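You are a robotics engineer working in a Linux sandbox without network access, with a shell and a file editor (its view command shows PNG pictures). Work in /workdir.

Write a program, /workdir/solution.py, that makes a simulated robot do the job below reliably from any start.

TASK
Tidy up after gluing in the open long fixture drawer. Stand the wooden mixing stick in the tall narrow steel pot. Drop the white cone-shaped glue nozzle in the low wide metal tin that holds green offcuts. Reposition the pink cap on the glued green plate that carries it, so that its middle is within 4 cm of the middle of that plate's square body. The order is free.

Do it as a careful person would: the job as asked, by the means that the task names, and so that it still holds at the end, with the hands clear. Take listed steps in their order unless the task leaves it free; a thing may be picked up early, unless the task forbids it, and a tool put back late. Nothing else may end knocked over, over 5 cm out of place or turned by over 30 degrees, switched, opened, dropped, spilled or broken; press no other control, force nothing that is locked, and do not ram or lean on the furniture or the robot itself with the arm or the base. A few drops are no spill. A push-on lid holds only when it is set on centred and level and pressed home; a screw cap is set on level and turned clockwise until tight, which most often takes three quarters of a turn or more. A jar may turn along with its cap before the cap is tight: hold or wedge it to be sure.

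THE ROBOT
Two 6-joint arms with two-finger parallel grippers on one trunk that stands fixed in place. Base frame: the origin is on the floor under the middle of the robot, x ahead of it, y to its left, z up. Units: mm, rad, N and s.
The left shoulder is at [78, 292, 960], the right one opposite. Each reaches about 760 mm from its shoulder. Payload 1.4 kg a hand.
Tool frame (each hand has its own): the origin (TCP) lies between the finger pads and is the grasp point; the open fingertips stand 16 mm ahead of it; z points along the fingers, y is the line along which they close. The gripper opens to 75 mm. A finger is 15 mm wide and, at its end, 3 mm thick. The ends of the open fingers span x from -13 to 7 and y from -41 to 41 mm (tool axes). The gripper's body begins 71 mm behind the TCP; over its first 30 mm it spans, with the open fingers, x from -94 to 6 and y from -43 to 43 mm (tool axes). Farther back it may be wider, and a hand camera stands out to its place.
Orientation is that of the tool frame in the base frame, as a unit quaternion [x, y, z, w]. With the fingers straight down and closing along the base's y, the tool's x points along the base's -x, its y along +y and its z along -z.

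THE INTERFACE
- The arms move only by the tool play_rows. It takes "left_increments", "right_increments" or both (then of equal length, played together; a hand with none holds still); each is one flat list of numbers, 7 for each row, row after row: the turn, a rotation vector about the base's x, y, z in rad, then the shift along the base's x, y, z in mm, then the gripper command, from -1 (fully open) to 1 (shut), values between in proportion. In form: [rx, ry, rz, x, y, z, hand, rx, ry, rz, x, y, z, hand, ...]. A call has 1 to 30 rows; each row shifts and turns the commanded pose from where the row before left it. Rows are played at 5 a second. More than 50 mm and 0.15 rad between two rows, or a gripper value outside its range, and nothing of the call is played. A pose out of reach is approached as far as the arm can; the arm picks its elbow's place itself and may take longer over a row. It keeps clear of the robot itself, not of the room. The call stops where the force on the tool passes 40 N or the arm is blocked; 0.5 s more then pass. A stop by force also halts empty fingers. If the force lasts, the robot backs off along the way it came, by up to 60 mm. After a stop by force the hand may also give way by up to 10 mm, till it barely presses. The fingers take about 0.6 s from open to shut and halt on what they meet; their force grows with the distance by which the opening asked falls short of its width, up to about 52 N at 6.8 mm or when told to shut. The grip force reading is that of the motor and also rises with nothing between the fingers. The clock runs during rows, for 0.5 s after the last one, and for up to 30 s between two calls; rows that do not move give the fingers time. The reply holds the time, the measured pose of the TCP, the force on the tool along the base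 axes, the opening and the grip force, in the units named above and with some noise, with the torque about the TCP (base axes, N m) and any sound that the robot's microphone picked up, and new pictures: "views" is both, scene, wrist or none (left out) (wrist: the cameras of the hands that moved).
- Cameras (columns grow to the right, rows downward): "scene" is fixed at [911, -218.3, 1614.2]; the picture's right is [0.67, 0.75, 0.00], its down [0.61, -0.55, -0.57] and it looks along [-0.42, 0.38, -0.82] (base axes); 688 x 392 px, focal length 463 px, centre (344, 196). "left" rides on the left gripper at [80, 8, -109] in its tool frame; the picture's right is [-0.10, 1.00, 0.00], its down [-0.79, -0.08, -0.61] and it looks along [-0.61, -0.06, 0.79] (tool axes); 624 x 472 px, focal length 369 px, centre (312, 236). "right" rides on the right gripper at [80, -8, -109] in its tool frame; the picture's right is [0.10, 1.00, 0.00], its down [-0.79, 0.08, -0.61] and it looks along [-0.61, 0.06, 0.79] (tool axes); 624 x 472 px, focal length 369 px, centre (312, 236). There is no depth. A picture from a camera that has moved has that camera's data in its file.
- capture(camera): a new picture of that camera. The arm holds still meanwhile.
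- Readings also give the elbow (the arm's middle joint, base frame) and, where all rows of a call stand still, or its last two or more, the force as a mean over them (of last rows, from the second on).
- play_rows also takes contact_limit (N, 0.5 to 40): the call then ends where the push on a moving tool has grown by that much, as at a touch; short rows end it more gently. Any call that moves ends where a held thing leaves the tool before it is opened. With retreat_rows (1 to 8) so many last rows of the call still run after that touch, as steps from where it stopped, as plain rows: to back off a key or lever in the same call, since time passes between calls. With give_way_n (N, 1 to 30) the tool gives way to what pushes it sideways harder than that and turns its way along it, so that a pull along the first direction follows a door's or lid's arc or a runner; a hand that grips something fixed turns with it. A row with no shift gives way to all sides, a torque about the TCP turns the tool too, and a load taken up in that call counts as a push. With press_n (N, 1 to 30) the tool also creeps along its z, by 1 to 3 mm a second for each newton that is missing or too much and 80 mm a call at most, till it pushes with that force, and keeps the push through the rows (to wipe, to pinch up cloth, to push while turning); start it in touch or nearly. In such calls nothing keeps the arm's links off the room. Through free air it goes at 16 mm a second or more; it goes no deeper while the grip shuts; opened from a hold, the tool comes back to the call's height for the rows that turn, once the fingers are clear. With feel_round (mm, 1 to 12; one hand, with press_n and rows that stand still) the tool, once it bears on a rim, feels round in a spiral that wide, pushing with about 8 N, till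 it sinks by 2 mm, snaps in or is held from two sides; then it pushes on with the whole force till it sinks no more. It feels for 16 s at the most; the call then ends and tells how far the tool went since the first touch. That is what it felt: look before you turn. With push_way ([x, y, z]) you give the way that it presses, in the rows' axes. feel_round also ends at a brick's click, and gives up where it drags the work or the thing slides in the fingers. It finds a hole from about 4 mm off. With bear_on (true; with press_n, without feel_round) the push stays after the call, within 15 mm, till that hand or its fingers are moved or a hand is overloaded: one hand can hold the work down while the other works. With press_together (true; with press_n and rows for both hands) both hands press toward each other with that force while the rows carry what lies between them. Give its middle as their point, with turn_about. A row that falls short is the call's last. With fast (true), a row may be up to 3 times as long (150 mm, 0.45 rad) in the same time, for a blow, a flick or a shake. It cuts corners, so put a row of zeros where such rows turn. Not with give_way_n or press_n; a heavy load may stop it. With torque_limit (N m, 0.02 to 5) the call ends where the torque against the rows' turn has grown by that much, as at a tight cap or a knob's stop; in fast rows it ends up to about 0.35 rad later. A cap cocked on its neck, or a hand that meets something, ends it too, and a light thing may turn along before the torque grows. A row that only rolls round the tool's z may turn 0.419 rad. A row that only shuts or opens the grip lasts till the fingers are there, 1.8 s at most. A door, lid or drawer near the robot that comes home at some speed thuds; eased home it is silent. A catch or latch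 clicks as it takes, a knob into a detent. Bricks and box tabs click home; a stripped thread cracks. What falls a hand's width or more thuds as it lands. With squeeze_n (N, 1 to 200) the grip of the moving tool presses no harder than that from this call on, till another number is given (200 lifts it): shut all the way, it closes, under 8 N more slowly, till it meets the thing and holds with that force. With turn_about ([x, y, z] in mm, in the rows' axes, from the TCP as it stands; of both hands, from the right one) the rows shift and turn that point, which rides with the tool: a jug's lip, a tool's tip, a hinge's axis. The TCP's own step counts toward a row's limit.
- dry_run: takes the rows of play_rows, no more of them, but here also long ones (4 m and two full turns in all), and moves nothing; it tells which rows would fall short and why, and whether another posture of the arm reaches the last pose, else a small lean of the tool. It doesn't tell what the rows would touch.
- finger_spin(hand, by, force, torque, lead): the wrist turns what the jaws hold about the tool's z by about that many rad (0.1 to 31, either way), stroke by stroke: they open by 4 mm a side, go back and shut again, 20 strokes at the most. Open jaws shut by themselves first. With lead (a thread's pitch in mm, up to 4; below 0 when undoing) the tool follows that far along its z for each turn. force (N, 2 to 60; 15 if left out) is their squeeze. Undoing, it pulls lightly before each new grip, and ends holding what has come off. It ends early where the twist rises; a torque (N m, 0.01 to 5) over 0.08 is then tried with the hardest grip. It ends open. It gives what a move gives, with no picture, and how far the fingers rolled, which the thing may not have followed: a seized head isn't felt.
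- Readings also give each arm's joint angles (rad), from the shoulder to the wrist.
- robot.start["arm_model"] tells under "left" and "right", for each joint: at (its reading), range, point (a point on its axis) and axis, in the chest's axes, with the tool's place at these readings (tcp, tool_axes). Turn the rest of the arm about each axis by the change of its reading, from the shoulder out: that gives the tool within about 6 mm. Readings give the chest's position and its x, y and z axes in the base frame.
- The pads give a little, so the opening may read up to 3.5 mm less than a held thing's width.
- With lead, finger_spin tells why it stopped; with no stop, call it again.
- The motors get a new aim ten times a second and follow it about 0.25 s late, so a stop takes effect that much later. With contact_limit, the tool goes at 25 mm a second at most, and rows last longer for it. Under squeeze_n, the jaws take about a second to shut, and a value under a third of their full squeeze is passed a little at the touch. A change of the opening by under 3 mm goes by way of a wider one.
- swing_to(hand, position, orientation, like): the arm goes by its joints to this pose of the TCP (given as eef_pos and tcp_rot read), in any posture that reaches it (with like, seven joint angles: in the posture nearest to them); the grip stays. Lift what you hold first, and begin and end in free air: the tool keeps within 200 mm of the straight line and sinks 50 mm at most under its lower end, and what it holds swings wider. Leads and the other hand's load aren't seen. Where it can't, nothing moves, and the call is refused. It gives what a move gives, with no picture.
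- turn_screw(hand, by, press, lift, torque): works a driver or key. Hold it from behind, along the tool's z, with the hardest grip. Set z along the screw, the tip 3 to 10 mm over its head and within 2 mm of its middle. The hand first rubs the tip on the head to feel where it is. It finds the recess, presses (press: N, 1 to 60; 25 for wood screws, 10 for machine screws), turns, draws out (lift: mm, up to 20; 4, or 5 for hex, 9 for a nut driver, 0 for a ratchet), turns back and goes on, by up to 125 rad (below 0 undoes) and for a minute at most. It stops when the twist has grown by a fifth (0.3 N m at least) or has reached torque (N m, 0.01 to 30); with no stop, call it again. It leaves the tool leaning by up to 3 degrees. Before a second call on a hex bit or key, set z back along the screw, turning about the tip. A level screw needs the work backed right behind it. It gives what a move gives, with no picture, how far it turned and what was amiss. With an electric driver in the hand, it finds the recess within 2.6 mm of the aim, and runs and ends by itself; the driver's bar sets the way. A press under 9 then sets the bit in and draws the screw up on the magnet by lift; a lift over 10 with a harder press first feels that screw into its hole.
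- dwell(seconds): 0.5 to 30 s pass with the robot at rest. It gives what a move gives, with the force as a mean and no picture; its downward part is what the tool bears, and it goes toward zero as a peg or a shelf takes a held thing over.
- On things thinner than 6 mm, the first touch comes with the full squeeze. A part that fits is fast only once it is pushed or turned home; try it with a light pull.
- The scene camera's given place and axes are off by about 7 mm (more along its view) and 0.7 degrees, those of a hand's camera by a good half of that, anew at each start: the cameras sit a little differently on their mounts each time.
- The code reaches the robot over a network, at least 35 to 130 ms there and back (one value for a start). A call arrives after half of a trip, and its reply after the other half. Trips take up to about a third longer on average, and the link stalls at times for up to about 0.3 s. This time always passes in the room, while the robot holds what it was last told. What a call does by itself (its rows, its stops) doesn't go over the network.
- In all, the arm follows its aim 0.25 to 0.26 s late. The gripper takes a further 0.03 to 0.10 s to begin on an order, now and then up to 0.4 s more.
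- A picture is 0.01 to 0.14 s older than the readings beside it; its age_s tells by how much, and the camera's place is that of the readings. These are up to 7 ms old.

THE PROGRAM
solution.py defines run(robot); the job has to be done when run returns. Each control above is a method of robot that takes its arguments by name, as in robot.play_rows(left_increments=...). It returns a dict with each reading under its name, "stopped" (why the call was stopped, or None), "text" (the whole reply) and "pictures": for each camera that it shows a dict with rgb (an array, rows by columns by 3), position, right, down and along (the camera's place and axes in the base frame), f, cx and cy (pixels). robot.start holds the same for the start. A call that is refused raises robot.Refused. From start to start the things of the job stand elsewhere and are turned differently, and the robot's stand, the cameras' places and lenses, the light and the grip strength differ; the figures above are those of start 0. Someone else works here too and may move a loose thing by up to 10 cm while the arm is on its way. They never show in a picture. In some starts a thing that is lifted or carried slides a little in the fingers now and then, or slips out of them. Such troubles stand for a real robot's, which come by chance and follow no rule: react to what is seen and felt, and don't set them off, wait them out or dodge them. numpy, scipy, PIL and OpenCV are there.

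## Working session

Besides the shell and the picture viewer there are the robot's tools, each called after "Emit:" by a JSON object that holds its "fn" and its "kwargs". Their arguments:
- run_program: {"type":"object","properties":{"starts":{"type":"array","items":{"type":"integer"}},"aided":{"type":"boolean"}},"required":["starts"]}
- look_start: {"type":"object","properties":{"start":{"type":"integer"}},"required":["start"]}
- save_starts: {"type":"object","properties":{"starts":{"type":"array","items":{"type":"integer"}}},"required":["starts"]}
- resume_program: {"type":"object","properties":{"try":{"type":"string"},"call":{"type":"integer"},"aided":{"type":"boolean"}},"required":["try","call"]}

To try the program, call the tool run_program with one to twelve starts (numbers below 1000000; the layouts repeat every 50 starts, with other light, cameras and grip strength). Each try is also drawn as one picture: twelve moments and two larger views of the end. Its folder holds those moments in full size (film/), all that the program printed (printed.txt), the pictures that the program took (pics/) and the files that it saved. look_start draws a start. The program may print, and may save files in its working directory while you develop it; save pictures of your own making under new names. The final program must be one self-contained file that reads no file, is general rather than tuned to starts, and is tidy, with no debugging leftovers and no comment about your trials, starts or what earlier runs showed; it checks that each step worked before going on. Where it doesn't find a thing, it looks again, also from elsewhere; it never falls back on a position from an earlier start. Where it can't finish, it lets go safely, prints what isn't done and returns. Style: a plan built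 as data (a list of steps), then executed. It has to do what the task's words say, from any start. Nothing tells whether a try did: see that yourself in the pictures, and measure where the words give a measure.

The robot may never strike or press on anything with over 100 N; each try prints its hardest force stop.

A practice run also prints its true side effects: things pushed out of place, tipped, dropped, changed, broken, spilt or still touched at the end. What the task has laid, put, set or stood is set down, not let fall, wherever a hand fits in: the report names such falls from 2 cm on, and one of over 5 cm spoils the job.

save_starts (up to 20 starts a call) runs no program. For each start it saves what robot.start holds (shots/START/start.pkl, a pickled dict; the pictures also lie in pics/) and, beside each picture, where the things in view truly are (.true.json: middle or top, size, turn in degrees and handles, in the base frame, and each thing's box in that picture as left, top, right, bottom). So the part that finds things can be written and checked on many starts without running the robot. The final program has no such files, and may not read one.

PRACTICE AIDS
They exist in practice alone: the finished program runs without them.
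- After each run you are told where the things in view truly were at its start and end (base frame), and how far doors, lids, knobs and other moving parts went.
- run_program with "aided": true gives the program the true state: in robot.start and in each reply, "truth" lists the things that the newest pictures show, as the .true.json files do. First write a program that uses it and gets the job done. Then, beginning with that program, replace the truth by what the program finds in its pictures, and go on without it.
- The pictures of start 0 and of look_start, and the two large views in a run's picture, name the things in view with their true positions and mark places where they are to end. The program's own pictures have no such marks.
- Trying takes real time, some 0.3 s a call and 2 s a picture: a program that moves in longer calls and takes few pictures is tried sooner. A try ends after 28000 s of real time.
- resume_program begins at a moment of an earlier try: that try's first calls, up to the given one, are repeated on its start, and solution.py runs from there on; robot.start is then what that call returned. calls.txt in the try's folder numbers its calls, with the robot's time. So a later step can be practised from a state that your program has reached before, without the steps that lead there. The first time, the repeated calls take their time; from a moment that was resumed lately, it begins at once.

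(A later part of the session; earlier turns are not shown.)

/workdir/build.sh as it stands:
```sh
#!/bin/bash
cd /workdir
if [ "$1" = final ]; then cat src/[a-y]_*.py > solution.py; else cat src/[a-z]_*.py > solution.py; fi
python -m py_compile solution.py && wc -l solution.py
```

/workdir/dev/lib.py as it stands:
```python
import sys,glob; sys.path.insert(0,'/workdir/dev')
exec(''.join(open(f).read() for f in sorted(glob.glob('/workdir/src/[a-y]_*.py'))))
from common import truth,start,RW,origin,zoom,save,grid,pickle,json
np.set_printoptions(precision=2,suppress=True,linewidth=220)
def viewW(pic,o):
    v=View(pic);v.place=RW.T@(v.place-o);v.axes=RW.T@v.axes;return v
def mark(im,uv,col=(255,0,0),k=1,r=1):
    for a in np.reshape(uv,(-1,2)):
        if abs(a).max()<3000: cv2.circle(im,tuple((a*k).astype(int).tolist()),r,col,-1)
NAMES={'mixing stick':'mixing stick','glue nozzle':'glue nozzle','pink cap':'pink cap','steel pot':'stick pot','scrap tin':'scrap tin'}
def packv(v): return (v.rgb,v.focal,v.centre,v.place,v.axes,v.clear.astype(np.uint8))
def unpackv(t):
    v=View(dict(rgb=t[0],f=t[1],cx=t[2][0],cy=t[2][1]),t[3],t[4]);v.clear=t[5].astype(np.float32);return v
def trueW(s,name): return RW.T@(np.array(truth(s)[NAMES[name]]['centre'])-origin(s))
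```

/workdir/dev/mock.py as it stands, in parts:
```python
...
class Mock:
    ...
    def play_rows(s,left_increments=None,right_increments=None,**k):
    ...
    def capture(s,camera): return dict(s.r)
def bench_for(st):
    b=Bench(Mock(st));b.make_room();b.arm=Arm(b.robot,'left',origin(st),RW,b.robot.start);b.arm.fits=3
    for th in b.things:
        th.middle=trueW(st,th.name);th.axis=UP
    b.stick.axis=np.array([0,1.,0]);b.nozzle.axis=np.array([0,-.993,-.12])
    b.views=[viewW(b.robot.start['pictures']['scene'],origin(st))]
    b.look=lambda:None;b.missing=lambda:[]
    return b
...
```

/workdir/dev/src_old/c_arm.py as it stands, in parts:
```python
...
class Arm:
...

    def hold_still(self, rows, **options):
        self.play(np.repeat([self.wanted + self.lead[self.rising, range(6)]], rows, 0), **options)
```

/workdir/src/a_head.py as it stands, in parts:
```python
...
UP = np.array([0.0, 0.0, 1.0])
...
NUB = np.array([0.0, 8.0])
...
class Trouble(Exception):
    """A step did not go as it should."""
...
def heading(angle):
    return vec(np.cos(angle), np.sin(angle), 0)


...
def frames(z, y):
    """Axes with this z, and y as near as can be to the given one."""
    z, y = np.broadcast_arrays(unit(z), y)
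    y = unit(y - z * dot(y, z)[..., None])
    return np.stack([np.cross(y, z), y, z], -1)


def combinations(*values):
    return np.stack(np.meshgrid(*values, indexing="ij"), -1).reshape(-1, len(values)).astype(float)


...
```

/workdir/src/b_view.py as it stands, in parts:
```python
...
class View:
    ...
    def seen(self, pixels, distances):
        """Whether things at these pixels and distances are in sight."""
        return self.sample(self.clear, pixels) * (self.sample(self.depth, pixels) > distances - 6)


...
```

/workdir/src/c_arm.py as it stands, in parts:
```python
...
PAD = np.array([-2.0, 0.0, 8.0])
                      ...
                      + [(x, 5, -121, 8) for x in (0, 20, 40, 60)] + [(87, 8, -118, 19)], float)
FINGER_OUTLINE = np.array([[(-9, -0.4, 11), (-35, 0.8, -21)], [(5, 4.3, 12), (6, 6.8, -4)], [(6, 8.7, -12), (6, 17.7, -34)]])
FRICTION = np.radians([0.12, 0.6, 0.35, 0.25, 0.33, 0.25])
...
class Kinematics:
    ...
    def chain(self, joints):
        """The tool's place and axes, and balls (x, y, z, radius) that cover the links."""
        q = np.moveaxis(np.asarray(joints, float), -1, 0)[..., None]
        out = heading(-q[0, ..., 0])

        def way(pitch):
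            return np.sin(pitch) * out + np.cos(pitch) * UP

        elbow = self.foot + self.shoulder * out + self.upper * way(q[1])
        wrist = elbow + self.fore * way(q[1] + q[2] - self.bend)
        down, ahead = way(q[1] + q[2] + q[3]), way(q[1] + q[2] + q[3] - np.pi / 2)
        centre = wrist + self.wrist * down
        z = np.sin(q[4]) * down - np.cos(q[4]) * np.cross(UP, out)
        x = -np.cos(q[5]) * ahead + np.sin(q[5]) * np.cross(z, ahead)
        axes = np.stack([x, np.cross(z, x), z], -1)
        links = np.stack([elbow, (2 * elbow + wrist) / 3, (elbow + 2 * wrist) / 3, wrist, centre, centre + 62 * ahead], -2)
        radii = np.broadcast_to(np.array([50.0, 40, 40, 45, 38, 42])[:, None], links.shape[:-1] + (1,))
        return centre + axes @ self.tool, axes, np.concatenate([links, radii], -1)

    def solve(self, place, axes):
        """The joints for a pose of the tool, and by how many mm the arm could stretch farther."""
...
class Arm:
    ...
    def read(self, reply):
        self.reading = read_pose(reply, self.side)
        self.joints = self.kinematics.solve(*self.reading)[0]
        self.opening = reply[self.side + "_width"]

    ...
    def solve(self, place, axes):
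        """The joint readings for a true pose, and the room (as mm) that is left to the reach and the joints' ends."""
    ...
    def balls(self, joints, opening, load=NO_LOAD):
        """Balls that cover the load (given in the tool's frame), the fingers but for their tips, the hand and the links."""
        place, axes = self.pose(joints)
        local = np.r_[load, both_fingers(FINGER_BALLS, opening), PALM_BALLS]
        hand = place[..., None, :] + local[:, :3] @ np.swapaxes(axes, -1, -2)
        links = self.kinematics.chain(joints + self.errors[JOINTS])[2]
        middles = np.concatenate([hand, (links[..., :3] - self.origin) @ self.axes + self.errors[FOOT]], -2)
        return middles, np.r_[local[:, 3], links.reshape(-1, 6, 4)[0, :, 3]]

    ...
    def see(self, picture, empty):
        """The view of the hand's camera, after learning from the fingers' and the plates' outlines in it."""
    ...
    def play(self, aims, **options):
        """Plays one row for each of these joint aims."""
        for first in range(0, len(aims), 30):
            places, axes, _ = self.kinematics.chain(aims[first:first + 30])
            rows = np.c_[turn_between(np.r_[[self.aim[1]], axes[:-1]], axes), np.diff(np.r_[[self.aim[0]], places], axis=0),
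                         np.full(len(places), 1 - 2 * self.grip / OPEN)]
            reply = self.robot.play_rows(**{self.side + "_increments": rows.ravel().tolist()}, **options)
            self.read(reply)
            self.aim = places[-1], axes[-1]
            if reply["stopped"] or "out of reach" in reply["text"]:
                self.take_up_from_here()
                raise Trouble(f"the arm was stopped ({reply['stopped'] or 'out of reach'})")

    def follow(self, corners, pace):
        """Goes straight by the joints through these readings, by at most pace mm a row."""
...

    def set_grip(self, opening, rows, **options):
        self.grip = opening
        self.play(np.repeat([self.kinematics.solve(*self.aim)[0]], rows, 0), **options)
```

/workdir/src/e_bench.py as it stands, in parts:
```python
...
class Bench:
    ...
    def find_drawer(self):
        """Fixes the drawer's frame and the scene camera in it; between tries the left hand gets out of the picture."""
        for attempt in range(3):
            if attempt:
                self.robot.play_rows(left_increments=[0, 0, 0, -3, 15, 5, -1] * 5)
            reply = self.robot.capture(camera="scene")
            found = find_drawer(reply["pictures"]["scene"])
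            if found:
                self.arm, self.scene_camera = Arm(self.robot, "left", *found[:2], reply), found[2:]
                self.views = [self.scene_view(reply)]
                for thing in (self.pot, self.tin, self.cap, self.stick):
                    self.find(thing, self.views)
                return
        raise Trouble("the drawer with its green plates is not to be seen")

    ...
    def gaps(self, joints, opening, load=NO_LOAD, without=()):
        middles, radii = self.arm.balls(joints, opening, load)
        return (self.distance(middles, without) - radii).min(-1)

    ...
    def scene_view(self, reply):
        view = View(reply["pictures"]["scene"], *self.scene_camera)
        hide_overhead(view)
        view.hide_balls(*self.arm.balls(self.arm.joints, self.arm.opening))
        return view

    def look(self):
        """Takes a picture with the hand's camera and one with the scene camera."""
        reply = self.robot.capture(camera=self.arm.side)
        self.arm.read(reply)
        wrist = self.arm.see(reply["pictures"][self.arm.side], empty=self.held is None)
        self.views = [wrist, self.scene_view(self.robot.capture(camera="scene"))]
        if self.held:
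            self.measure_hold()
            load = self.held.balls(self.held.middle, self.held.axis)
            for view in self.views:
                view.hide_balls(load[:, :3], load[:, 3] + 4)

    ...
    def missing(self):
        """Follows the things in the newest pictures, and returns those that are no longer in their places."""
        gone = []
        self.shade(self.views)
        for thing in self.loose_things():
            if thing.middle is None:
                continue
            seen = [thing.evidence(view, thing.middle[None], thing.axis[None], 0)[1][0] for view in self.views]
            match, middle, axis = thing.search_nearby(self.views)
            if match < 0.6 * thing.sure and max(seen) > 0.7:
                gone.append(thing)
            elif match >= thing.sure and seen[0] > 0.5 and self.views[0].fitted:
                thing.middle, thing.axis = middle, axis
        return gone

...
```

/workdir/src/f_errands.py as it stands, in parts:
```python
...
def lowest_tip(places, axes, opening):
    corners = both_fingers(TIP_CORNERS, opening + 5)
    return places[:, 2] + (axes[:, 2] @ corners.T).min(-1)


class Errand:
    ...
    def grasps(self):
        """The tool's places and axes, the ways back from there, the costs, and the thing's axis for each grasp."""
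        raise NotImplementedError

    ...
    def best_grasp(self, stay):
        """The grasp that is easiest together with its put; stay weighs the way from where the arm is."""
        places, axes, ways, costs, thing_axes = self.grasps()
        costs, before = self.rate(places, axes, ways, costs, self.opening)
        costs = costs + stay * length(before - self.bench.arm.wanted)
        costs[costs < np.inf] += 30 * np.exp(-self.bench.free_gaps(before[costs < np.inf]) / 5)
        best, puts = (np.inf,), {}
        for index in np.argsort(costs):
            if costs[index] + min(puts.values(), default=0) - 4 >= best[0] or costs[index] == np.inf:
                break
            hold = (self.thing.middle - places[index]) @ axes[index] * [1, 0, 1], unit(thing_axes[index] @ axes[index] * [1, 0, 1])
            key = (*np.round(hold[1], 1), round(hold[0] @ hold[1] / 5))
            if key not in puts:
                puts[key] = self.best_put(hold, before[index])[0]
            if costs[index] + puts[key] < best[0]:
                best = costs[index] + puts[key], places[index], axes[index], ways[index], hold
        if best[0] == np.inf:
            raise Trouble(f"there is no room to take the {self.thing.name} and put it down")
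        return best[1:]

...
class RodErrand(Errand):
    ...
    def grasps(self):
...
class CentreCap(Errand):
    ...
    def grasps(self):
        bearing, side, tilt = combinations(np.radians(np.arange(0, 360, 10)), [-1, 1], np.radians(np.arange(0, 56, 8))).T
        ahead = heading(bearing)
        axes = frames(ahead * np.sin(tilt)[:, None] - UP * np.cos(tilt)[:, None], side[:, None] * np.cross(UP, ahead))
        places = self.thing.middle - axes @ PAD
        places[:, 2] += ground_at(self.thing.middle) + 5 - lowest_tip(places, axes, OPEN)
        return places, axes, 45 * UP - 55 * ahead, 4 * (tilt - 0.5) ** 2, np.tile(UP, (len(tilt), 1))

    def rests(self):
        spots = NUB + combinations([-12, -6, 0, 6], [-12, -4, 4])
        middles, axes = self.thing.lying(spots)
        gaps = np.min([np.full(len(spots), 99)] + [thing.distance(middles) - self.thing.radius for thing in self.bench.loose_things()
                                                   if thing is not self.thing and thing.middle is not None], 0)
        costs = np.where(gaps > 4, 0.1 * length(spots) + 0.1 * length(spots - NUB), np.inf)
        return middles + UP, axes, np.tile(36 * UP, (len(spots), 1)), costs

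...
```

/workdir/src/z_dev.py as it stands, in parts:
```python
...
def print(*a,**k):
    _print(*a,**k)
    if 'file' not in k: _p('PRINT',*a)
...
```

```bash
cd /workdir; python - <<'E'
p='src/c_arm.py'; s=open(p).read()
s=s.replace('''        radii = np.broadcast_to(np.array([50.0, 40, 40, 45, 38, 42])[:, None], links.shape[:-1] + (1,))
        return centre + axes @ self.tool, axes, np.concatenate([links, radii], -1)''','''        return centre + axes @ self.tool, axes, links''')
s=s.replace("and balls (x, y, z, radius) that cover the links.","and the middles of the balls that cover the links.")
s=s.replace("(links[..., :3] - self.origin)","(links - self.origin)").replace("links.reshape(-1, 6, 4)[0, :, 3]]","LINK_RADII]")
s=s.replace("FINGER_OUTLINE =","LINK_RADII = np.array([50.0, 40, 40, 45, 38, 42])\nFINGER_OUTLINE =",1)
open(p,'w').write(s)
E
cd dev; export OMP_NUM_THREADS=1 OPENBLAS_NUM_THREADS=1; (python mock.py $(seq 0 2 39) > o1.txt 2>&1 & python mock.py $(seq 1 2 39) > o2.txt 2>&1; wait); cat o1.txt o2.txt | grep -v "look" | grep -E "stick|there|Error" | cut -c1-150; grep -E "nozzle|cap" o1.txt o2.txt | grep -E "gap [0-9] |room [0-9] |there" | cut -c1-160
```

```text
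  mixing stick z [ 0.24  0.34 -0.91] gap 8 room 41 | z [ 0.36 -0.8  -0.47] axis [ 0.    0.16 -0.99] gap 32 room 67 0.1s 0.9s rows 116
  mixing stick z [ 0.08  0.34 -0.94] gap 10 room 45 | z [ 0.36 -0.8  -0.47] axis [ 0.    0.16 -0.99] gap 31 room 70 0.3s 1.3s rows 115
  mixing stick z [ 0.24  0.34 -0.91] gap 8 room 41 | z [ 0.36 -0.8  -0.47] axis [ 0.    0.16 -0.99] gap 32 room 68 0.3s 1.4s rows 116
  mixing stick z [ 0.08  0.34 -0.94] gap 10 room 42 | z [ 0.36 -0.8  -0.47] axis [ 0.    0.16 -0.99] gap 31 room 70 0.3s 0.9s rows 117
   set the pink cap on the plate's middle there is no room to take the pink cap and put it down
  mixing stick z [ 0.4   0.34 -0.85] gap 6 room 37 | z [ 0.36 -0.8  -0.47] axis [ 0.    0.16 -0.99] gap 32 room 54 0.1s 0.8s rows 116
  mixing stick z [ 0.25  0.17 -0.95] gap 8 room 38 | z [ 0.38 -0.87 -0.31] axis [ 0.    0.16 -0.99] gap 25 room 41 0.1s 0.7s rows 116
  mixing stick z [ 0.22  0.5  -0.84] gap 8 room 42 | z [ 0.53 -0.68 -0.5 ] axis [ 0. -0. -1.] gap 21 room 53 0.3s 1.2s rows 121
  mixing stick z [ 0.25  0.17 -0.95] gap 8 room 38 | z [ 0.38 -0.87 -0.31] axis [ 0.    0.16 -0.99] gap 19 room 44 0.1s 0.6s rows 116
  mixing stick z [ 0.25  0.17 -0.95] gap 8 room 38 | z [ 0.36 -0.88 -0.31] axis [-0.11  0.11 -0.99] gap 20 room 44 0.1s 0.7s rows 116
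   drop the glue nozzle in the tin there is no room to take the glue nozzle and put it down
   set the pink cap on the plate's middle there is no room to take the pink cap and put it down
  mixing stick z [ 0.42  0.   -0.91] gap 5 room 35 | z [ 0.59  0.79 -0.15] axis [-0.11 -0.11 -0.99] gap 23 room 44 0.1s 0.8s rows 123
  mixing stick z [ 0.25  0.17 -0.95] gap 8 room 38 | z [ 0.36 -0.88 -0.31] axis [-0.11  0.11 -0.99] gap 25 room 40 0.1s 0.8s rows 117
  mixing stick z [ 0.08  0.34 -0.94] gap 10 room 42 | z [ 0.36 -0.8  -0.47] axis [ 0.    0.16 -0.99] gap 31 room 71 0.2s 0.8s rows 117
  mixing stick z [ 0.24  0.34 -0.91] gap 8 room 38 | z [ 0.36 -0.8  -0.47] axis [ 0.    0.16 -0.99] gap 15 room 60 0.3s 0.9s rows 119
  mixing stick z [ 0.24  0.34 -0.91] gap 8 room 38 | z [ 0.36 -0.8  -0.47] axis [ 0.    0.16 -0.99] gap 25 room 68 0.1s 0.7s rows 119
  mixing stick z [ 0.08  0.34 -0.94] gap 10 room 45 | z [ 0.32 -0.82 -0.47] axis [-0.11  0.11 -0.99] gap 31 room 69 0.2s 0.8s rows 114
  mixing stick z [ 0.24  0.34 -0.91] gap 8 room 37 | z [ 0.36 -0.8  -0.47] axis [ 0.    0.16 -0.99] gap 32 room 60 0.2s 0.7s rows 119
   set the pink cap on the plate's middle there is no room to take the pink cap and put it down
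  mixing stick z [ 0.4   0.34 -0.85] gap 6 room 37 | z [ 0.36 -0.8  -0.47] axis [ 0.    0.16 -0.99] gap 32 room 63 0.1s 0.6s rows 115
   set the pink cap on the plate's middle there is no room to take the pink cap and put it down
  mixing stick z [ 0.4   0.34 -0.85] gap 6 room 37 | z [ 0.37 -0.86 -0.34] axis [ 0.  0. -1.] gap 22 room 45 0.1s 0.6s rows 117
  mixing stick z [ 0.24  0.34 -0.91] gap 8 room 38 | z [ 0.11  0.93 -0.34] axis [ 0.  0. -1.] gap 32 room 44 0.3s 0.9s rows 145
   set the pink cap on the plate's middle there is no room to take the pink cap and put it down
  mixing stick z [ 0.4   0.34 -0.85] gap 6 room 37 | z [ 0.41 -0.82 -0.39] axis [ 0.11  0.11 -0.99] gap 31 room 53 0.1s 0.6s rows 119
   set the pink cap on the plate's middle there is no room to take the pink cap and put it down
  mixing stick z [ 0.4   0.34 -0.85] gap 6 room 32 | z [ 0.41 -0.82 -0.39] axis [ 0.11  0.11 -0.99] gap 31 room 23 0.2s 0.7s rows 119
   set the pink cap on the plate's middle there is no room to take the pink cap and put it down
   stand the mixing stick in the pot there is no room to take the mixing stick and put it down
  mixing stick z [ 0.24  0.34 -0.91] gap 8 room 37 | z [ 0.11  0.93 -0.34] axis [ 0.  0. -1.] gap 32 room 45 0.3s 1.0s rows 147
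  mixing stick z [ 0.24  0.34 -0.91] gap 8 room 37 | z [ 0.11  0.93 -0.34] axis [ 0.  0. -1.] gap 32 room 45 0.1s 0.8s rows 147
   drop the glue nozzle in the tin there is no room to take the glue nozzle and put it down
   set the pink cap on the plate's middle there is no room to take the pink cap and put it down
  mixing stick z [ 0.42  0.   -0.91] gap 5 room 35 | z [ 0.61 -0.78 -0.16] axis [-0.11  0.11 -0.99] gap 23 room 41 0.2s 0.6s rows 111
   drop the glue nozzle in the tin there is no room to take the glue nozzle and put it down
  mixing stick z [ 0.08  0.34 -0.94] gap 10 room 45 | z [ 0.32 -0.82 -0.47] axis [-0.11  0.11 -0.99] gap 29 room 71 0.2s 0.7s rows 123
  mixing stick z [ 0.08  0.34 -0.94] gap 10 room 45 | z [ 0.37 -0.86 -0.34] axis [ 0.  0. -1.] gap 31 room 47 0.3s 1.4s rows 119
  mixing stick z [ 0.25  0.17 -0.95] gap 8 room 38 | z [ 0.38 -0.87 -0.31] axis [ 0.    0.16 -0.99] gap 10 room 46 0.1s 0.6s rows 117
  mixing stick z [ 0.08  0.34 -0.94] gap 10 room 42 | z [ 0.36 -0.8  -0.47] axis [ 0.    0.16 -0.99] gap 24 room 66 0.2s 1.0s rows 117
  mixing stick z [ 0.24  0.34 -0.91] gap 8 room 41 | z [ 0.32 -0.82 -0.47] axis [-0.11  0.11 -0.99] gap 11 room 70 0.3s 1.3s rows 116
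   drop the glue nozzle in the tin there is no room to take the glue nozzle and put it down
   set the pink cap on the plate's middle there is no room to take the pink cap and put it down
  mixing stick z [ 0.42  0.   -0.91] gap 5 room 30 | z [ 0.79 -0.59 -0.15] axis [-0.11  0.11 -0.99] gap 26 room 67 0.2s 0.9s rows 110
   drop the glue nozzle in the tin there is no room to take the glue nozzle and put it down
   set the pink cap on the plate's middle there is no room to take the pink cap and put it down
  mixing stick z [ 0.42  0.   -0.91] gap 5 room 34 | z [ 0.59  0.79 -0.15] axis [-0.11 -0.11 -0.99] gap 26 room 48 0.1s 0.7s rows 123
   set the pink cap on the plate's middle there is no room to take the pink cap and put it down
  mixing stick z [ 0.42  0.17 -0.89] gap 6 room 33 | z [ 0.38 -0.87 -0.31] axis [ 0.    0.16 -0.99] gap 25 room 40 0.2s 0.9s rows 118
   set the pink cap on the plate's middle there is no room to take the pink cap and put it down
  mixing stick z [ 0.4   0.34 -0.85] gap 6 room 37 | z [ 0.37 -0.86 -0.34] axis [ 0.  0. -1.] gap 32 room 45 0.2s 0.7s rows 124
   set the pink cap on the plate's middle there is no room to take the pink cap and put it down
  mixing stick z [ 0.4   0.34 -0.85] gap 6 room 37 | z [ 0.41 -0.82 -0.39] axis [ 0.11  0.11 -0.99] gap 31 room 52 0.3s 0.8s rows 116
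  mixing stick z [ 0.08  0.34 -0.94] gap 10 room 45 | z [ 0.32 -0.82 -0.47] axis [-0.11  0.11 -0.99] gap 31 room 70 0.2s 1.0s rows 117
  mixing stick z [ 0.24  0.34 -0.91] gap 8 room 41 | z [ 0.32 -0.82 -0.47] axis [-0.11  0.11 -0.99] gap 14 room 61 0.3s 1.1s rows 116
  mixing stick z [ 0.25  0.17 -0.95] gap 8 room 37 | z [ 0.38 -0.87 -0.31] axis [ 0.    0.16 -0.99] gap 25 room 42 0.1s 0.7s rows 118
  mixing stick z [ 0.08  0.34 -0.94] gap 10 room 45 | z [ 0.37 -0.86 -0.34] axis [ 0.  0. -1.] gap 31 room 49 0.1s 0.9s rows 120
  mixing stick z [ 0.24  0.34 -0.91] gap 8 room 38 | z [ 0.11  0.93 -0.34] axis [ 0.  0. -1.] gap 32 room 45 0.2s 0.8s rows 148
o1.txt:   set the pink cap on the plate's middle there is no room to take the pink cap and put it down
o1.txt:   drop the glue nozzle in the tin there is no room to take the glue nozzle and put it down
o1.txt:   set the pink cap on the plate's middle there is no room to take the pink cap and put it down
o1.txt:   set the pink cap on the plate's middle there is no room to take the pink cap and put it down
o1.txt:   set the pink cap on the plate's middle there is no room to take the pink cap and put it down
o1.txt:   set the pink cap on the plate's middle there is no room to take the pink cap and put it down
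o2.txt:   set the pink cap on the plate's middle there is no room to take the pink cap and put it down
o2.txt:   set the pink cap on the plate's middle there is no room to take the pink cap and put it down
o2.txt:   drop the glue nozzle in the tin there is no room to take the glue nozzle and put it down
o2.txt:   set the pink cap on the plate's middle there is no room to take the pink cap and put it down
o2.txt:   drop the glue nozzle in the tin there is no room to take the glue nozzle and put it down
o2.txt:   drop the glue nozzle in the tin there is no room to take the glue nozzle and put it down
o2.txt:   set the pink cap on the plate's middle there is no room to take the pink cap and put it down
o2.txt:   drop the glue nozzle in the tin there is no room to take the glue nozzle and put it down
o2.txt:   set the pink cap on the plate's middle there is no room to take the pink cap and put it down
o2.txt:   set the pink cap on the plate's middle there is no room to take the pink cap and put it down
o2.txt:   set the pink cap on the plate's middle there is no room to take the pink cap and put it down
o2.txt:   set the pink cap on the plate's middle there is no room to take the pink cap and put it down
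```

```bash
cd /workdir; python - <<'E'
p='src/f_errands.py'; s=open(p).read()
s=s.replace("if costs[index] + min(puts.values(), default=0) - 4 >= best[0] or costs[index] == np.inf:","if costs[index] >= best[0]:")
open(p,'w').write(s)
E
cd dev; export OMP_NUM_THREADS=1 OPENBLAS_NUM_THREADS=1; (python mock.py $(seq 0 2 39) > o1.txt 2>&1 & python mock.py $(seq 1 2 39) > o2.txt 2>&1; wait); cat o1.txt o2.txt | awk '/look/{s=$1} /gap [0-4] |room [0-9] |room 1[0-5] |there|Error/{print s,$0}' | tr -s ' ' | cut -c1-150
```

```text
8 set the pink cap on the plate's middle there is no room to take the pink cap and put it down
18 set the pink cap on the plate's middle there is no room to take the pink cap and put it down
32 set the pink cap on the plate's middle there is no room to take the pink cap and put it down
34 set the pink cap on the plate's middle there is no room to take the pink cap and put it down
38 set the pink cap on the plate's middle there is no room to take the pink cap and put it down
1 set the pink cap on the plate's middle there is no room to take the pink cap and put it down
3 set the pink cap on the plate's middle there is no room to take the pink cap and put it down
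9 set the pink cap on the plate's middle there is no room to take the pink cap and put it down
21 set the pink cap on the plate's middle there is no room to take the pink cap and put it down
23 set the pink cap on the plate's middle there is no room to take the pink cap and put it down
25 set the pink cap on the plate's middle there is no room to take the pink cap and put it down
27 set the pink cap on the plate's middle there is no room to take the pink cap and put it down
29 set the pink cap on the plate's middle there is no room to take the pink cap and put it down
```

```bash
cd /workdir/dev; export OMP_NUM_THREADS=1 OPENBLAS_NUM_THREADS=1; cat > g1.py <<'E'
from mock import *
for st in (3,1,0):
    b=bench_for(st);e=CentreCap(b,b.cap)
    for spot in [(-60,70),(-12,4),(-18,8),(0,0)]:
        b.cap.middle=np.array([*spot,815.]);P,A,W,C,_=e.grasps()
        out=[]
        for way in (W*0,W,W*0+30*UP):
            q,room=b.arm.solve(P+way,A);gap=b.gaps(q,75,without=[b.cap]);k=np.minimum(room,gap*2).argmax()
            out.append('room %.0f gap %.0f z%s'%(room[k],gap[k],A[k][:,2]))
        print(st,spot,*out,sep=' | ')
E
python g1.py
```

```text
3 | (-60, 70) | room 11 gap 15 z[ 0.7   0.25 -0.67] | room 57 gap 48 z[ 0.7   0.25 -0.67] | room 7 gap 45 z[ 0.7   0.25 -0.67]
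3 | (-12, 4) | room -10 gap 15 z[ 0.7   0.25 -0.67] | room 37 gap 53 z[ 0.7   0.25 -0.67] | room -14 gap 44 z[ 0.7   0.25 -0.67]
3 | (-18, 8) | room -6 gap 15 z[ 0.7   0.25 -0.67] | room 41 gap 51 z[ 0.7   0.25 -0.67] | room -10 gap 45 z[ 0.7   0.25 -0.67]
3 | (0, 0) | room -20 gap 14 z[ 0.7   0.25 -0.67] | room 27 gap 58 z[ 0.7   0.25 -0.67] | room -24 gap 42 z[ 0.7   0.25 -0.67]
1 | (-60, 70) | room -11 gap 15 z[ 0.64  0.37 -0.67] | room 36 gap 60 z[ 0.64  0.37 -0.67] | room -15 gap 44 z[ 0.64  0.37 -0.67]
1 | (-12, 4) | room -27 gap 13 z[ 0.7   0.25 -0.67] | room 21 gap 53 z[ 0.7   0.25 -0.67] | room -31 gap 41 z[ 0.7   0.25 -0.67]
1 | (-18, 8) | room -23 gap 13 z[ 0.7   0.25 -0.67] | room 25 gap 51 z[ 0.7   0.25 -0.67] | room -27 gap 42 z[ 0.7   0.25 -0.67]
1 | (0, 0) | room -36 gap 12 z[ 0.7   0.25 -0.67] | room 11 gap 58 z[ 0.7   0.25 -0.67] | room -40 gap 40 z[ 0.7   0.25 -0.67]
0 | (-60, 70) | room 40 gap 15 z[ 0.74  0.   -0.67] | room 101 gap 60 z[ 0.64  0.37 -0.67] | room 51 gap 45 z[ 0.64  0.37 -0.67]
0 | (-12, 4) | room 35 gap 15 z[ 0.73  0.13 -0.67] | room 83 gap 53 z[ 0.7   0.25 -0.67] | room 33 gap 45 z[ 0.7   0.25 -0.67]
0 | (-18, 8) | room 32 gap 15 z[ 0.74  0.   -0.67] | room 88 gap 51 z[ 0.7   0.25 -0.67] | room 37 gap 45 z[ 0.7   0.25 -0.67]
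0 | (0, 0) | room 27 gap 15 z[ 0.7   0.25 -0.67] | room 73 gap 56 z[ 0.7   0.25 -0.67] | room 23 gap 42 z[ 0.7   0.25 -0.67]
```

```bash
cd /workdir/dev; export OMP_NUM_THREADS=1 OPENBLAS_NUM_THREADS=1; cat > g1.py <<'E'
from mock import *
for st in (3,1):
    b=bench_for(st);e=CentreCap(b,b.cap);K=b.arm.kinematics
    if st==3: print(K.foot,K.shoulder,K.upper,K.fore,K.wrist,K.tool)
    for spot in [(-60,70),(-18,6)]:
      for t in (40,48,56,62,68,74):
        bearing,side=combinations(np.radians(np.arange(-60,90,5)),[-1,1]).T;tilt=np.radians(t)+0*side;ahead=heading(bearing)
        A=frames(ahead*np.sin(tilt)[:,None]-UP*np.cos(tilt)[:,None],side[:,None]*np.cross(UP,ahead));P=np.array([*spot,815.])-A@PAD
        P[:,2]+=807-lowest_tip(P,A,75)
        q,room=b.arm.solve(P,A);gap=b.gaps(q,75,without=[b.cap]);k=np.minimum(room,gap*2).argmax()
        print(st,spot,t,'room %.0f gap %.0f'%(room[k],gap[k]),'bearing %.0f'%np.degrees(bearing[k]),'xz %.2f'%A[k,2,0],np.degrees(q[k]).round(),'tcp z %.0f'%P[k,2])
E
python g1.py
```

```text
[ 60.1 300.1 960. ] 19.97523466695699 263.9602053340616 252.29839476302666 74.0095410340002 [ 43.98  -0.05 166.33]
3 (-60, 70) 40 room -20 gap 14 bearing 25 xz -0.64 [21. 82. 14. 44. 91.  1.] tcp z 824
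3 (-60, 70) 48 room 11 gap 15 bearing 25 xz -0.74 [21. 69. 44. 20. 91.  1.] tcp z 823
3 (-60, 70) 56 room 29 gap 14 bearing 5 xz -0.83 [ 17.  65.  56.   5.  71. -14.] tcp z 822
3 (-60, 70) 62 room 33 gap 13 bearing -5 xz -0.88 [ 14.  66.  59.  -1.  59. -19.] tcp z 821
3 (-60, 70) 68 room 14 gap 4 bearing -20 xz -0.93 [ 11.  74.  46.   5.  41. -28.] tcp z 819
3 (-60, 70) 74 room -23 gap -12 bearing -35 xz -0.96 [  8.  90.  14.  29.  24. -40.] tcp z 818
3 (-18, 6) 40 room -36 gap 12 bearing 20 xz -0.64 [27. 82. 14. 44. 92.  2.] tcp z 824
3 (-18, 6) 48 room -5 gap 15 bearing 20 xz -0.74 [27. 80. 21. 31. 92.  2.] tcp z 823
3 (-18, 6) 56 room 23 gap 14 bearing 20 xz -0.83 [28. 67. 52.  4. 92.  1.] tcp z 822
3 (-18, 6) 62 room 26 gap 13 bearing -5 xz -0.88 [ 22.  68.  54.  -2.  65. -14.] tcp z 821
3 (-18, 6) 68 room 14 gap 4 bearing -20 xz -0.93 [ 18.  74.  46.   1.  48. -22.] tcp z 819
3 (-18, 6) 74 room -16 gap -12 bearing -35 xz -0.96 [ 15.  91.  14.  19.  30. -30.] tcp z 818
1 (-60, 70) 40 room -42 gap 11 bearing 30 xz -0.64 [17. 82. 14. 44. 91.  2.] tcp z 824
1 (-60, 70) 48 room -11 gap 15 bearing 30 xz -0.74 [17. 84. 14. 34. 92.  2.] tcp z 823
1 (-60, 70) 56 room 17 gap 14 bearing 30 xz -0.83 [17. 69. 48.  6. 92.  1.] tcp z 822
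1 (-60, 70) 62 room 26 gap 13 bearing 10 xz -0.88 [ 13.  68.  54.  -3.  71. -11.] tcp z 821
1 (-60, 70) 68 room 18 gap 4 bearing -5 xz -0.93 [  9.  73.  49.  -4.  53. -18.] tcp z 819
1 (-60, 70) 74 room -21 gap -12 bearing -25 xz -0.96 [  5.  91.  14.  19.  30. -30.] tcp z 818
1 (-18, 6) 40 room -47 gap -2 bearing 65 xz 0.64 [  33.   87.   14.   52.  121. -135.] tcp z 826
1 (-18, 6) 48 room -22 gap 13 bearing 20 xz -0.74 [23. 84. 14. 34. 88. -1.] tcp z 823
1 (-18, 6) 56 room 6 gap 14 bearing 20 xz -0.83 [23. 74. 39. 11. 88. -1.] tcp z 822
1 (-18, 6) 62 room 24 gap 13 bearing 20 xz -0.88 [23. 69. 53. -4. 88. -1.] tcp z 821
1 (-18, 6) 68 room 9 gap 4 bearing -10 xz -0.93 [ 16.  77.  42.  -1.  54. -17.] tcp z 819
1 (-18, 6) 74 room -18 gap -12 bearing 70 xz -0.96 [ 34.  92.  14.  14. 146.  25.] tcp z 818
```

```bash
cd /workdir; python - <<'E'
p='src/f_errands.py'; s=open(p).read()
s=s.replace("np.radians(np.arange(0, 360, 10)), [-1, 1], np.radians(np.arange(0, 56, 8))).T","np.radians(np.arange(0, 360, 7.5)), [-1, 1], np.radians(np.arange(5, 66, 5))).T")
s=s.replace("spots = NUB + combinations([-12, -6, 0, 6], [-12, -4, 4])","spots = NUB + combinations([-17, -9, 0, 9], [-12, -4, 4])")
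open(p,'w').write(s)
p='src/e_bench.py'; s=open(p).read()
s=s.replace("elif match >= thing.sure and seen[0] > 0.5 and self.views[0].fitted:","elif match >= thing.sure and seen[0] > 0.5:")
open(p,'w').write(s)
E
cd dev; export OMP_NUM_THREADS=1 OPENBLAS_NUM_THREADS=1; (python mock.py $(seq 0 2 39) > o1.txt 2>&1 & python mock.py $(seq 1 2 39) > o2.txt 2>&1; wait); cat o1.txt o2.txt | awk '/look/{s=$1} /gap [0-7] .*\|.*|room [0-9] |room 1[0-5] |there|Error/{print s,$0}' | grep -v stick | tr -s ' ' | cut -c1-150; cd ..; ./build.sh
```

```text
1323 solution.py
```

Emit:
{"fn": "run_program", "kwargs": {"starts": [0], "aided": true}}

```text
start 0: the program ran to its end; ended at 3 s after 2 calls; force stops 0; side effects: none; picture: runs/009_start0/film.png
truly, at the start (base frame, mm): mixing stick middle [517.0, -15.0, 808.0], turned -45.0 degrees; stick pot middle [418.0, 25.0, 797.0], turned 156.0 degrees; glue nozzle middle [480.0, 125.0, 767.0], turned -45.0 degrees; scrap tin middle [623.0, 279.0, 785.0], turned -121.0 degrees; pink cap middle [653.0, 97.0, 815.0], turned -45.0 degrees; glued right-hand green plate middle [619.0, -23.0, 805.0], turned -45.0 degrees; sprue offcut middle [614.0, 264.0, 779.0], turned -121.0 degrees; sprue offcut middle [614.0, 295.0, 779.0], turned -121.0 degrees
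truly, at the end (base frame, mm): mixing stick middle [517.0, -15.0, 808.0], turned -45.0 degrees; stick pot middle [418.0, 25.0, 797.0], turned 156.0 degrees; glue nozzle middle [480.0, 125.0, 767.0], turned -45.0 degrees; scrap tin middle [623.0, 279.0, 785.0], turned -121.0 degrees; pink cap middle [653.0, 97.0, 815.0], turned -45.0 degrees; glued right-hand green plate middle [619.0, -23.0, 805.0], turned -45.0 degrees; sprue offcut middle [614.0, 264.0, 779.0], turned -121.0 degrees; sprue offcut middle [614.0, 295.0, 779.0], turned -121.0 degrees; short fixture drawer middle [520.0, -533.0, 750.0], slid to 0.0 (shut 0.0, open 420.0)
truly, parts that move: short fixture drawer slides from 0 (shut) to 420 (open) mm: 0 at the start, 0 to 0 on the way, 0 at the end
Traceback (most recent call last):
  File "solution.py", line 1321, in run
    try: _run(_Robot(robot))
         ~~~~^^^^^^^^^^^^^^^
  File "solution.py", line 1248, in run
    bench.find_drawer()
    ~~~~~~~~~~~~~~~~~^^
  File "solution.py", line 811, in find_drawer
    self.arm, self.scene_camera = Arm(self.robot, "left", *found[:2], reply), found[2:]
                                  ~~~^^^^^^^^^^^^^^^^^^^^^^^^^^^^^^^^^^^^^^^
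  File "solution.py", line 424, in __init__
    self.read(reply)
    ~~~~~~~~~^^^^^^^
  File "solution.py", line 431, in read
    self.reading = read_pose(reply, self.side)
                   ~~~~~~~~~^^^^^^^^^^^^^^^^^^
  File "solution.py", line 361, in read_pose
    return np.array(reply[side + "_eef_pos"], float), Rotation.from_quat(reply[side + "_tcp_rot"]).as_matrix()
                    ~~~~~^^^^^^^^^^^^^^^^^^^
KeyError: 'left_eef_pos'
```

```bash
cd /workdir; python - <<'E'
p='src/c_arm.py'; s=open(p).read()
s=s.replace('''                raise Trouble(f"the arm was stopped ({reply['stopped'] or 'out of reach'})")
''','''                raise Trouble(f"the arm was stopped ({reply['stopped'] or 'out of reach'})")
        return reply
''')
s=s.replace('''    def set_grip(self, opening, rows, **options):
        self.grip = opening
        self.play(np.repeat([self.kinematics.solve(*self.aim)[0]], rows, 0), **options)
''','''    def hold_still(self, rows, **options):
        return self.play(np.repeat([self.kinematics.solve(*self.aim)[0]], rows, 0), **options)

    def set_grip(self, opening, rows, **options):
        self.grip = opening
        self.hold_still(rows, **options)
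''')
open(p,'w').write(s)
p='src/e_bench.py'; s=open(p).read()
s=s.replace('''            if attempt:
                self.robot.play_rows(left_increments=[0, 0, 0, -3, 15, 5, -1] * 5)
            reply = self.robot.capture(camera="scene")
''','''            aside = [0, 0, 0, -3, 15, 5, -1] * 5 * bool(attempt)
            reply = self.robot.play_rows(left_increments=aside + [0, 0, 0, 0, 0, 0, -1], views="scene")
''')
s=s.replace('''        reply = self.robot.capture(camera=self.arm.side)
        self.arm.read(reply)
        wrist = self.arm.see(reply["pictures"][self.arm.side], empty=self.held is None)
        self.views = [wrist, self.scene_view(self.robot.capture(camera="scene"))]
''','''        reply = self.arm.hold_still(1, views="both")
        self.views = [self.arm.see(reply["pictures"][self.arm.side], empty=not self.held), self.scene_view(reply)]
''')
open(p,'w').write(s)
E
wc -l src/*; ./build.sh
```

```text
  107 src/a_head.py
  221 src/b_view.py
  244 src/c_arm.py
  210 src/d_things.py
  204 src/e_bench.py
  253 src/f_errands.py
   24 src/g_plan.py
   61 src/z_dev.py
 1324 total
1324 solution.py
```

Emit:
{"fn": "run_program", "kwargs": {"starts": [0], "aided": true}}

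```text
start 0: the program ran to its end; ended at 139 s after 67 calls; force stops 0; side effects: none; picture: runs/010_start0/film.png
truly, at the start (base frame, mm): mixing stick middle [517.0, -15.0, 808.0], turned -45.0 degrees; stick pot middle [418.0, 25.0, 797.0], turned 156.0 degrees; glue nozzle middle [480.0, 125.0, 767.0], turned -45.0 degrees; scrap tin middle [623.0, 279.0, 785.0], turned -121.0 degrees; pink cap middle [653.0, 97.0, 815.0], turned -45.0 degrees; glued right-hand green plate middle [619.0, -23.0, 805.0], turned -45.0 degrees; sprue offcut middle [614.0, 264.0, 779.0], turned -121.0 degrees; sprue offcut middle [614.0, 295.0, 779.0], turned -121.0 degrees
truly, at the end (base frame, mm): mixing stick middle [410.0, 10.0, 831.0], turned -27.0 degrees; stick pot middle [418.0, 25.0, 797.0], turned 156.0 degrees; glue nozzle middle [480.0, 125.0, 767.0], turned -45.0 degrees; scrap tin middle [623.0, 279.0, 785.0], turned -121.0 degrees; pink cap middle [646.0, 8.0, 815.0], turned -40.0 degrees; glued right-hand green plate middle [619.0, -23.0, 805.0], turned -45.0 degrees; sprue offcut middle [614.0, 264.0, 779.0], turned -121.0 degrees; sprue offcut middle [614.0, 295.0, 779.0], turned -121.0 degrees; sprue offcut middle [641.0, 279.0, 779.0], turned -121.0 degrees; long fixture drawer middle [662.0, 209.0, 752.0], slid to 420.0 (shut 0.0, open 420.0); glued left-hand green plate middle [913.0, 272.0, 805.0], turned -45.0 degrees; short fixture drawer middle [520.0, -533.0, 750.0], slid to 0.0 (shut 0.0, open 420.0)
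truly, parts that move: short fixture drawer slides from 0 (shut) to 420 (open) mm: 0 at the start, 0 to 0 on the way, 0 at the end; long fixture drawer slides from 0 (shut) to 420 (open) mm: 420 at the start, 420 to 420 on the way, 420 at the end
drop the glue nozzle in the tin there is no room to take the glue nozzle and put it down
drop the glue nozzle in the tin there is no room to take the glue nozzle and put it down
set the pink cap on the plate's middle True
stand the mixing stick in the pot True
```

```bash
cd /workdir; cut -c1-170 runs/010_start0/dev.txt | tr -s ' '
```

```text
[ 2 3] search steel pot 1 0.59 err [4.7 2.4 0.5] 0deg 0.5s
[ 2 3] search scrap tin 1 0.47 err [0.8 0.1 0. ] 0deg 0.3s
[ 2 3] search pink cap 1 0.55 err [-0.2 -0.3 0. ] 0deg 0.2s
[ 2 3] search mixing stick 1 0.59 err [ 2.2 3.4 -0.5] 0deg 1.4s
[ 3 11] miss [ 0.3 0.2 -0.2 0.1 -0. 0.4] [ 1.3 -2. -0.4]
[ 3 11] travel [12. 53. 62. 62. 60. 68.] gap 53 0.1s
[ 4 11] look 0 fitted True tcp [-167.7 -39.7 870. ] 0.2s
[ 5 15] miss [-0.1 -0.4 0. 0.1 -0.1 -0.1] [-0.6 0.2 4.3]
[ 6 16] miss [ 0. 0.1 -0.1 0.2 0.2 -0.2] [-0.4 -0.3 -0.9]
[ 6 16] travel [ -1. 50. 54. 52. 76. 103.] gap 71 0.1s
[ 7 16] look 1 fitted True tcp [-163. 154.6 926.5] 0.2s
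[ 8 21] miss [ 0.1 -0.4 0. 0.2 0.2 -0. ] [ 0.2 -0.8 2.7]
[ 8 21] travel [ 9. 51. 65. 45. 70. 14.] gap 52 0.1s
[ 9 22] look 2 fitted True tcp [-179.1 40.3 840.1] 0.3s
[ 9 22] search steel pot 4 0.50 err [3.1 0.6 0.5] 0deg 1.6s
[ 9 22] search scrap tin 4 0.52 err [-1.2 -2. 0. ] 0deg 1.5s
[ 9 22] search pink cap 4 0.71 err [-0.5 -1.2 0. ] 0deg 0.6s
[ 9 22] search mixing stick 4 0.44 err [ 1.3 0.9 -0.5] 1deg 5.1s
[ 9 22] search glue nozzle 4 0.60 err [-57.1 510.9 -0.2] 2deg 5.0s
[ 9 22] PRINT drop the glue nozzle in the tin there is no room to take the glue nozzle and put it down
[ 10 38] grip 75.0 -> 74.9
[ 10 38] PRINT drop the glue nozzle in the tin there is no room to take the glue nozzle and put it down
[ 11 39] grip 75.0 -> 74.9
[ 11 39] grasp [-68.1 68.1 822.6] z [0.76, 0.1, -0.64] y [-0.13, 0.99, -0.0] hold [ 1.1 -0. 10.6] gap 15 room 65 0.1s
[ 12 42] miss [-0. -0.4 0. 0. -0.2 0. ] [ 0.5 -0.1 3.5]
[ 13 43] miss [-0. 0. -0.1 0.1 -0.1 -0.1] [-0.1 0.1 -0.1]
[ 13 43] travel [ 14. 38. 91. 1. 73. -17.] gap 38 0.1s
[ 14 44] look 3 fitted True tcp [-122.7 58.8 866.1] 0.3s
[ 14 44] search_nearby steel pot 2 0.55 err [4.5 2.6 0.5] 0deg 0.1s
[ 14 44] search_nearby scrap tin 2 0.45 err [-0.6 0.3 0. ] 0deg 0.1s
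[ 14 44] search_nearby pink cap 2 0.59 err [-0.7 -0.4 0. ] 0deg 0.1s
[ 14 44] search_nearby mixing stick 2 0.55 err [ 1.4 -0.9 -0.5] 1deg 0.0s
[ 14 44] search_nearby glue nozzle 2 0.60 err [-57.1 511.6 -0.2] 2deg 0.0s
[ 14 44] grasp [-68.3 68.9 822.6] z [0.76, 0.1, -0.64] y [-0.13, 0.99, -0.0] hold [ 1.1 -0. 10.6] gap 15 room 64 0.0s
[ 15 46] miss [-0. -0.1 0.3 -0.5 0.4 -0.1] [-0.4 1.7 -0. ]
[ 16 47] grip 75.0 -> 74.9
[ 17 49] miss [ 0.2 0.3 -0.7 0.6 0.3 0. ] [ 1.7 -0.8 0.1]
[ 18 50] miss [-0.2 -0.2 0.5 -0.4 -0.4 0. ] [-1.1 0.2 0.3]
[ 19 51] miss [ 0.1 -0.1 0.2 -0.2 0.1 -0.2] [ 0. -0.4 0.2]
[ 20 53] miss [ 0.1 -0.1 0.4 -0.4 0.1 0.1] [-0.2 -0.7 -0.6]
[ 21 55] grip 0 -> 72.3
[ 22 56] miss [-0. 0. 0.1 -0.4 0.1 0.1] [0.6 0.7 0.1]
[ 23 58] miss [-0.1 0.1 -0.2 -0.2 0.1 0.1] [0.9 1.9 1. ]
[ 23 58] put [ -7.3 3. 823.6] z [0.76, 0.11, -0.64] axis [-0.0, 0.0, 1.0] gap 16 room 38 0.0s
[ 24 62] miss [-0. -0. -0.1 -0.4 -0.3 -0.1] [1.7 0.2 1.7]
[ 24 62] travel [26. 57. 58. 13. 82. -8.] gap 27 0.1s
[ 25 63] measure_hold pink cap 2 0.42 err [ 1.8 0.7 -0.1] 1deg 0.6s
[ 25 63] look 4 fitted True tcp [ -8.4 2.2 858. ] 0.8s
[ 25 63] search_nearby steel pot 2 0.52 err [4.4 2. 0.5] 0deg 0.1s
[ 25 63] search_nearby scrap tin 2 0.46 err [0.1 0.1 0. ] 0deg 0.2s
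[ 25 63] search_nearby mixing stick 2 0.48 err [ 2.4 3.4 -0.5] 0deg 0.0s
[ 25 63] search_nearby glue nozzle 2 0.61 err [-57.1 511.7 -0.2] 2deg 0.0s
[ 25 63] put [ -9.9 2.6 826.2] z [0.74, 0.11, -0.66] axis [-0.0, 0.0, 1.0] gap 18 room 36 0.0s
[ 26 65] miss [-0. 0. -0.3 0.2 -0.2 -0. ] [0.6 0. 1.5]
[ 27 67] miss [ 0. 0.2 -0.3 -0.1 -0.2 -0. ] [ 1.1 -0.3 0. ]
[ 28 68] miss [ 0. -0.2 0.1 -0.3 0.1 0.3] [0.8 0.2 2.4]
[ 29 69] miss [ 0. -0.1 0.4 0. 0. -0. ] [-1.4 -0.7 -1.4]
[ 30 70] miss [ 0. -0.2 0.5 -0.1 0.2 0. ] [-1.3 -0.3 -1.1]
[ 31 71] miss [ 0. -0.2 -0. 0.1 0.2 -0. ] [-0. 0.3 1.4]
[ 32 72] miss [-0.1 0. -0.7 0.1 -0. -0. ] [2.4 1.5 4.4]
[ 33 73] miss [ 0. -0. 0.1 -0.4 -0. -0.1] [ 1.3 -0.1 1.1]
[ 34 75] grip 75.0 -> 75.0
[ 35 76] miss [-0. -0.3 0.7 0. -0.2 -0.1] [-2.2 -1.1 -1.4]
[ 36 77] grip 75.0 -> 75.0
[ 37 82] miss [ 0. -0.5 0.4 -0.3 0.2 0.2] [-0.1 0.6 3. ]
[ 38 83] miss [-0.1 0.2 -0.2 0.2 0. -0.4] [-0.6 0.4 -1.5]
[ 38 83] travel [25. 42. 72. 33. 93. 98.] gap 55 0.1s
[ 39 84] look 5 fitted True tcp [-68.4 -37.7 899.7] 0.3s
[ 39 84] search pink cap 2 0.86 err [ 0.1 -0.7 0. ] 0deg 0.4s
[ 39 84] PRINT set the pink cap on the plate's middle True
[ 39 84] grasp [ -77.8 -149.7 818.6] z [0.25, 0.18, -0.95] y [-0.97, -0.03, -0.26] hold [-42.7 -0. 19.2] gap 8 room 42 0.1s
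[ 40 87] miss [-0.1 -0. 0.2 -0.3 -0.1 -0.3] [ 0.3 0.6 -0.4]
[ 40 87] travel [ 39. 48. 58. 55. 100. 85.] gap 32 0.1s
[ 41 88] look 6 fitted True tcp [ -85.1 -153.3 884. ] 0.3s
[ 41 88] search_nearby steel pot 2 0.72 err [1.8 2.6 0.5] 0deg 0.2s
[ 41 88] search_nearby scrap tin 2 0.47 err [ 0.1 -0.1 0. ] 0deg 0.2s
[ 41 88] search_nearby pink cap 2 0.69 err [0.6 0.1 0. ] 0deg 0.1s
[ 41 88] search_nearby mixing stick 2 0.67 err [ 0.7 -0. -0.5] 0deg 0.0s
[ 41 88] search_nearby glue nozzle 2 0.60 err [-57.1 511.4 -0.2] 2deg 0.0s
[ 41 88] grasp [ -79.6 -150.5 818.6] z [0.25, 0.17, -0.95] y [-0.97, 0.0, -0.26] hold [-42.7 -0. 19.2] gap 8 room 46 0.0s
[ 42 90] miss [ 0.1 -0.2 -0.4 0.2 0.1 0.3] [ 1.5 -0.2 3.9]
[ 43 94] grip 26.0 -> 26.1
[ 44 96] miss [-0.2 0.2 -0.2 0.4 0. -0.1] [-1.5 1.9 -1.4]
[ 45 97] miss [-0. -0.1 0.1 0.1 0. 0.1] [-0.8 0.1 0.3]
[ 46 98] miss [ 0.1 0.8 -0.4 -0.2 0.2 0. ] [ 1.1 -0.2 -4.8]
[ 47 101] grip 0 -> 7.2
[ 48 103] miss [ 0.2 -0.5 -0.2 0.1 0.3 0.4] [ 2. -0.6 5.7]
[ 49 105] miss [ 0.1 -0.5 -0.2 0. 0.5 -0.1] [1.4 0.5 5.4]
[ 49 105] put [-178.2 -147.7 886.5] z [0.38, -0.87, -0.31] axis [0.0, 0.16, -0.99] gap 25 room 45 0.0s
[ 50 111] miss [-0.2 0.2 -0.3 0.5 -0.4 -0.6] [-0.1 1.6 1.2]
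[ 50 111] travel [18. 42. 83. 64. 20. 74.] gap 23 0.2s
[ 51 111] measure_hold mixing stick 2 0.54 err [ 0.5 1.8 -3. ] 3deg 0.3s
[ 51 111] look 7 fitted True tcp [-178.7 -165.1 975.9] 0.5s
[ 51 111] search_nearby steel pot 2 0.55 err [4.2 2. 0.5] 0deg 0.2s
[ 51 111] search_nearby scrap tin 2 0.47 err [-0.5 0.2 0. ] 0deg 0.2s
[ 51 111] search_nearby pink cap 2 0.60 err [0.2 0.6 0. ] 0deg 0.1s
[ 51 111] search_nearby glue nozzle 2 0.60 err [-56.9 511.9 -0.2] 2deg 0.0s
[ 51 111] put [-181.6 -141. 895.7] z [0.38, -0.87, -0.3] axis [-0.0, 0.16, -0.99] gap 35 room 44 0.0s
[ 52 114] miss [-0. -0.4 0.1 -0.8 0.3 0.5] [0.7 0.4 1. ]
[ 53 116] miss [ 0.1 -0.3 -0.1 0.1 0.1 0.5] [ 1. -0.5 2.1]
[ 54 118] miss [-0.1 0. -0.4 1.3 0. -0.9] [-1. -0. 1.9]
[ 55 118] miss [-0.1 0.2 0.3 -0.6 0.1 0.1] [-0.2 0.4 -2.4]
[ 56 119] miss [-0. 0.2 -0.7 -0.2 -0.1 -0.4] [2.1 1.4 1. ]
[ 57 120] miss [ 0. 0. -0.4 -0. -0.2 -0. ] [1.3 0.6 1.3]
[ 58 121] miss [ 0.1 0. 0.7 -0.7 0.4 0.4] [-1.3 -1.7 -3.9]
[ 59 123] miss [ 0. -0.2 0.8 -1.2 0.4 0.3] [-1. -0.8 -3.1]
[ 60 125] grip 45.0 -> 44.9
[ 61 128] miss [ 0.1 -0.3 0.5 -0.1 0.2 1.1] [-0.5 -1.5 -0.3]
[ 62 129] grip 75.0 -> 74.9
[ 63 132] miss [-0.1 -0.1 0.4 -0.4 0.1 -0.3] [-0.5 0.8 -1.3]
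[ 63 132] travel [19. 57. 50. 74. 58. 63.] gap 35 0.1s
[ 64 132] look 8 fitted True tcp [-148.6 -102.1 897. ] 0.3s
[ 64 132] search_nearby steel pot 2 0.39 err [1. 4.1 0.5] 0deg 0.1s
[ 64 132] search_nearby scrap tin 2 0.48 err [0.1 0.1 0. ] 0deg 0.2s
[ 64 132] search_nearby pink cap 2 0.62 err [0.2 0.3 0. ] 0deg 0.1s
[ 64 132] search_nearby glue nozzle 2 0.61 err [-56.9 511.5 -0.2] 1deg 0.0s
[ 64 132] is_in_vessel mixing stick 2 0.50 err [ 0.5 -0.9 -0. ] 1deg 0.3s
[ 64 132] PRINT stand the mixing stick in the pot True
[ 65 137] miss [ 0.1 -0.3 -0.2 0.3 0.1 -0.1] [-0. -0.4 3.4]
[ 66 138] miss [ 0. 0.3 0. 0.2 -0.1 0. ] [-0.3 -0.9 -2.3]
[ 66 138] travel [ 5. 43. 59. 70. 69. 103.] gap 92 0.1s
[ 67 139] look 9 fitted True tcp [-182. 40.7 951.9] 0.3s
```

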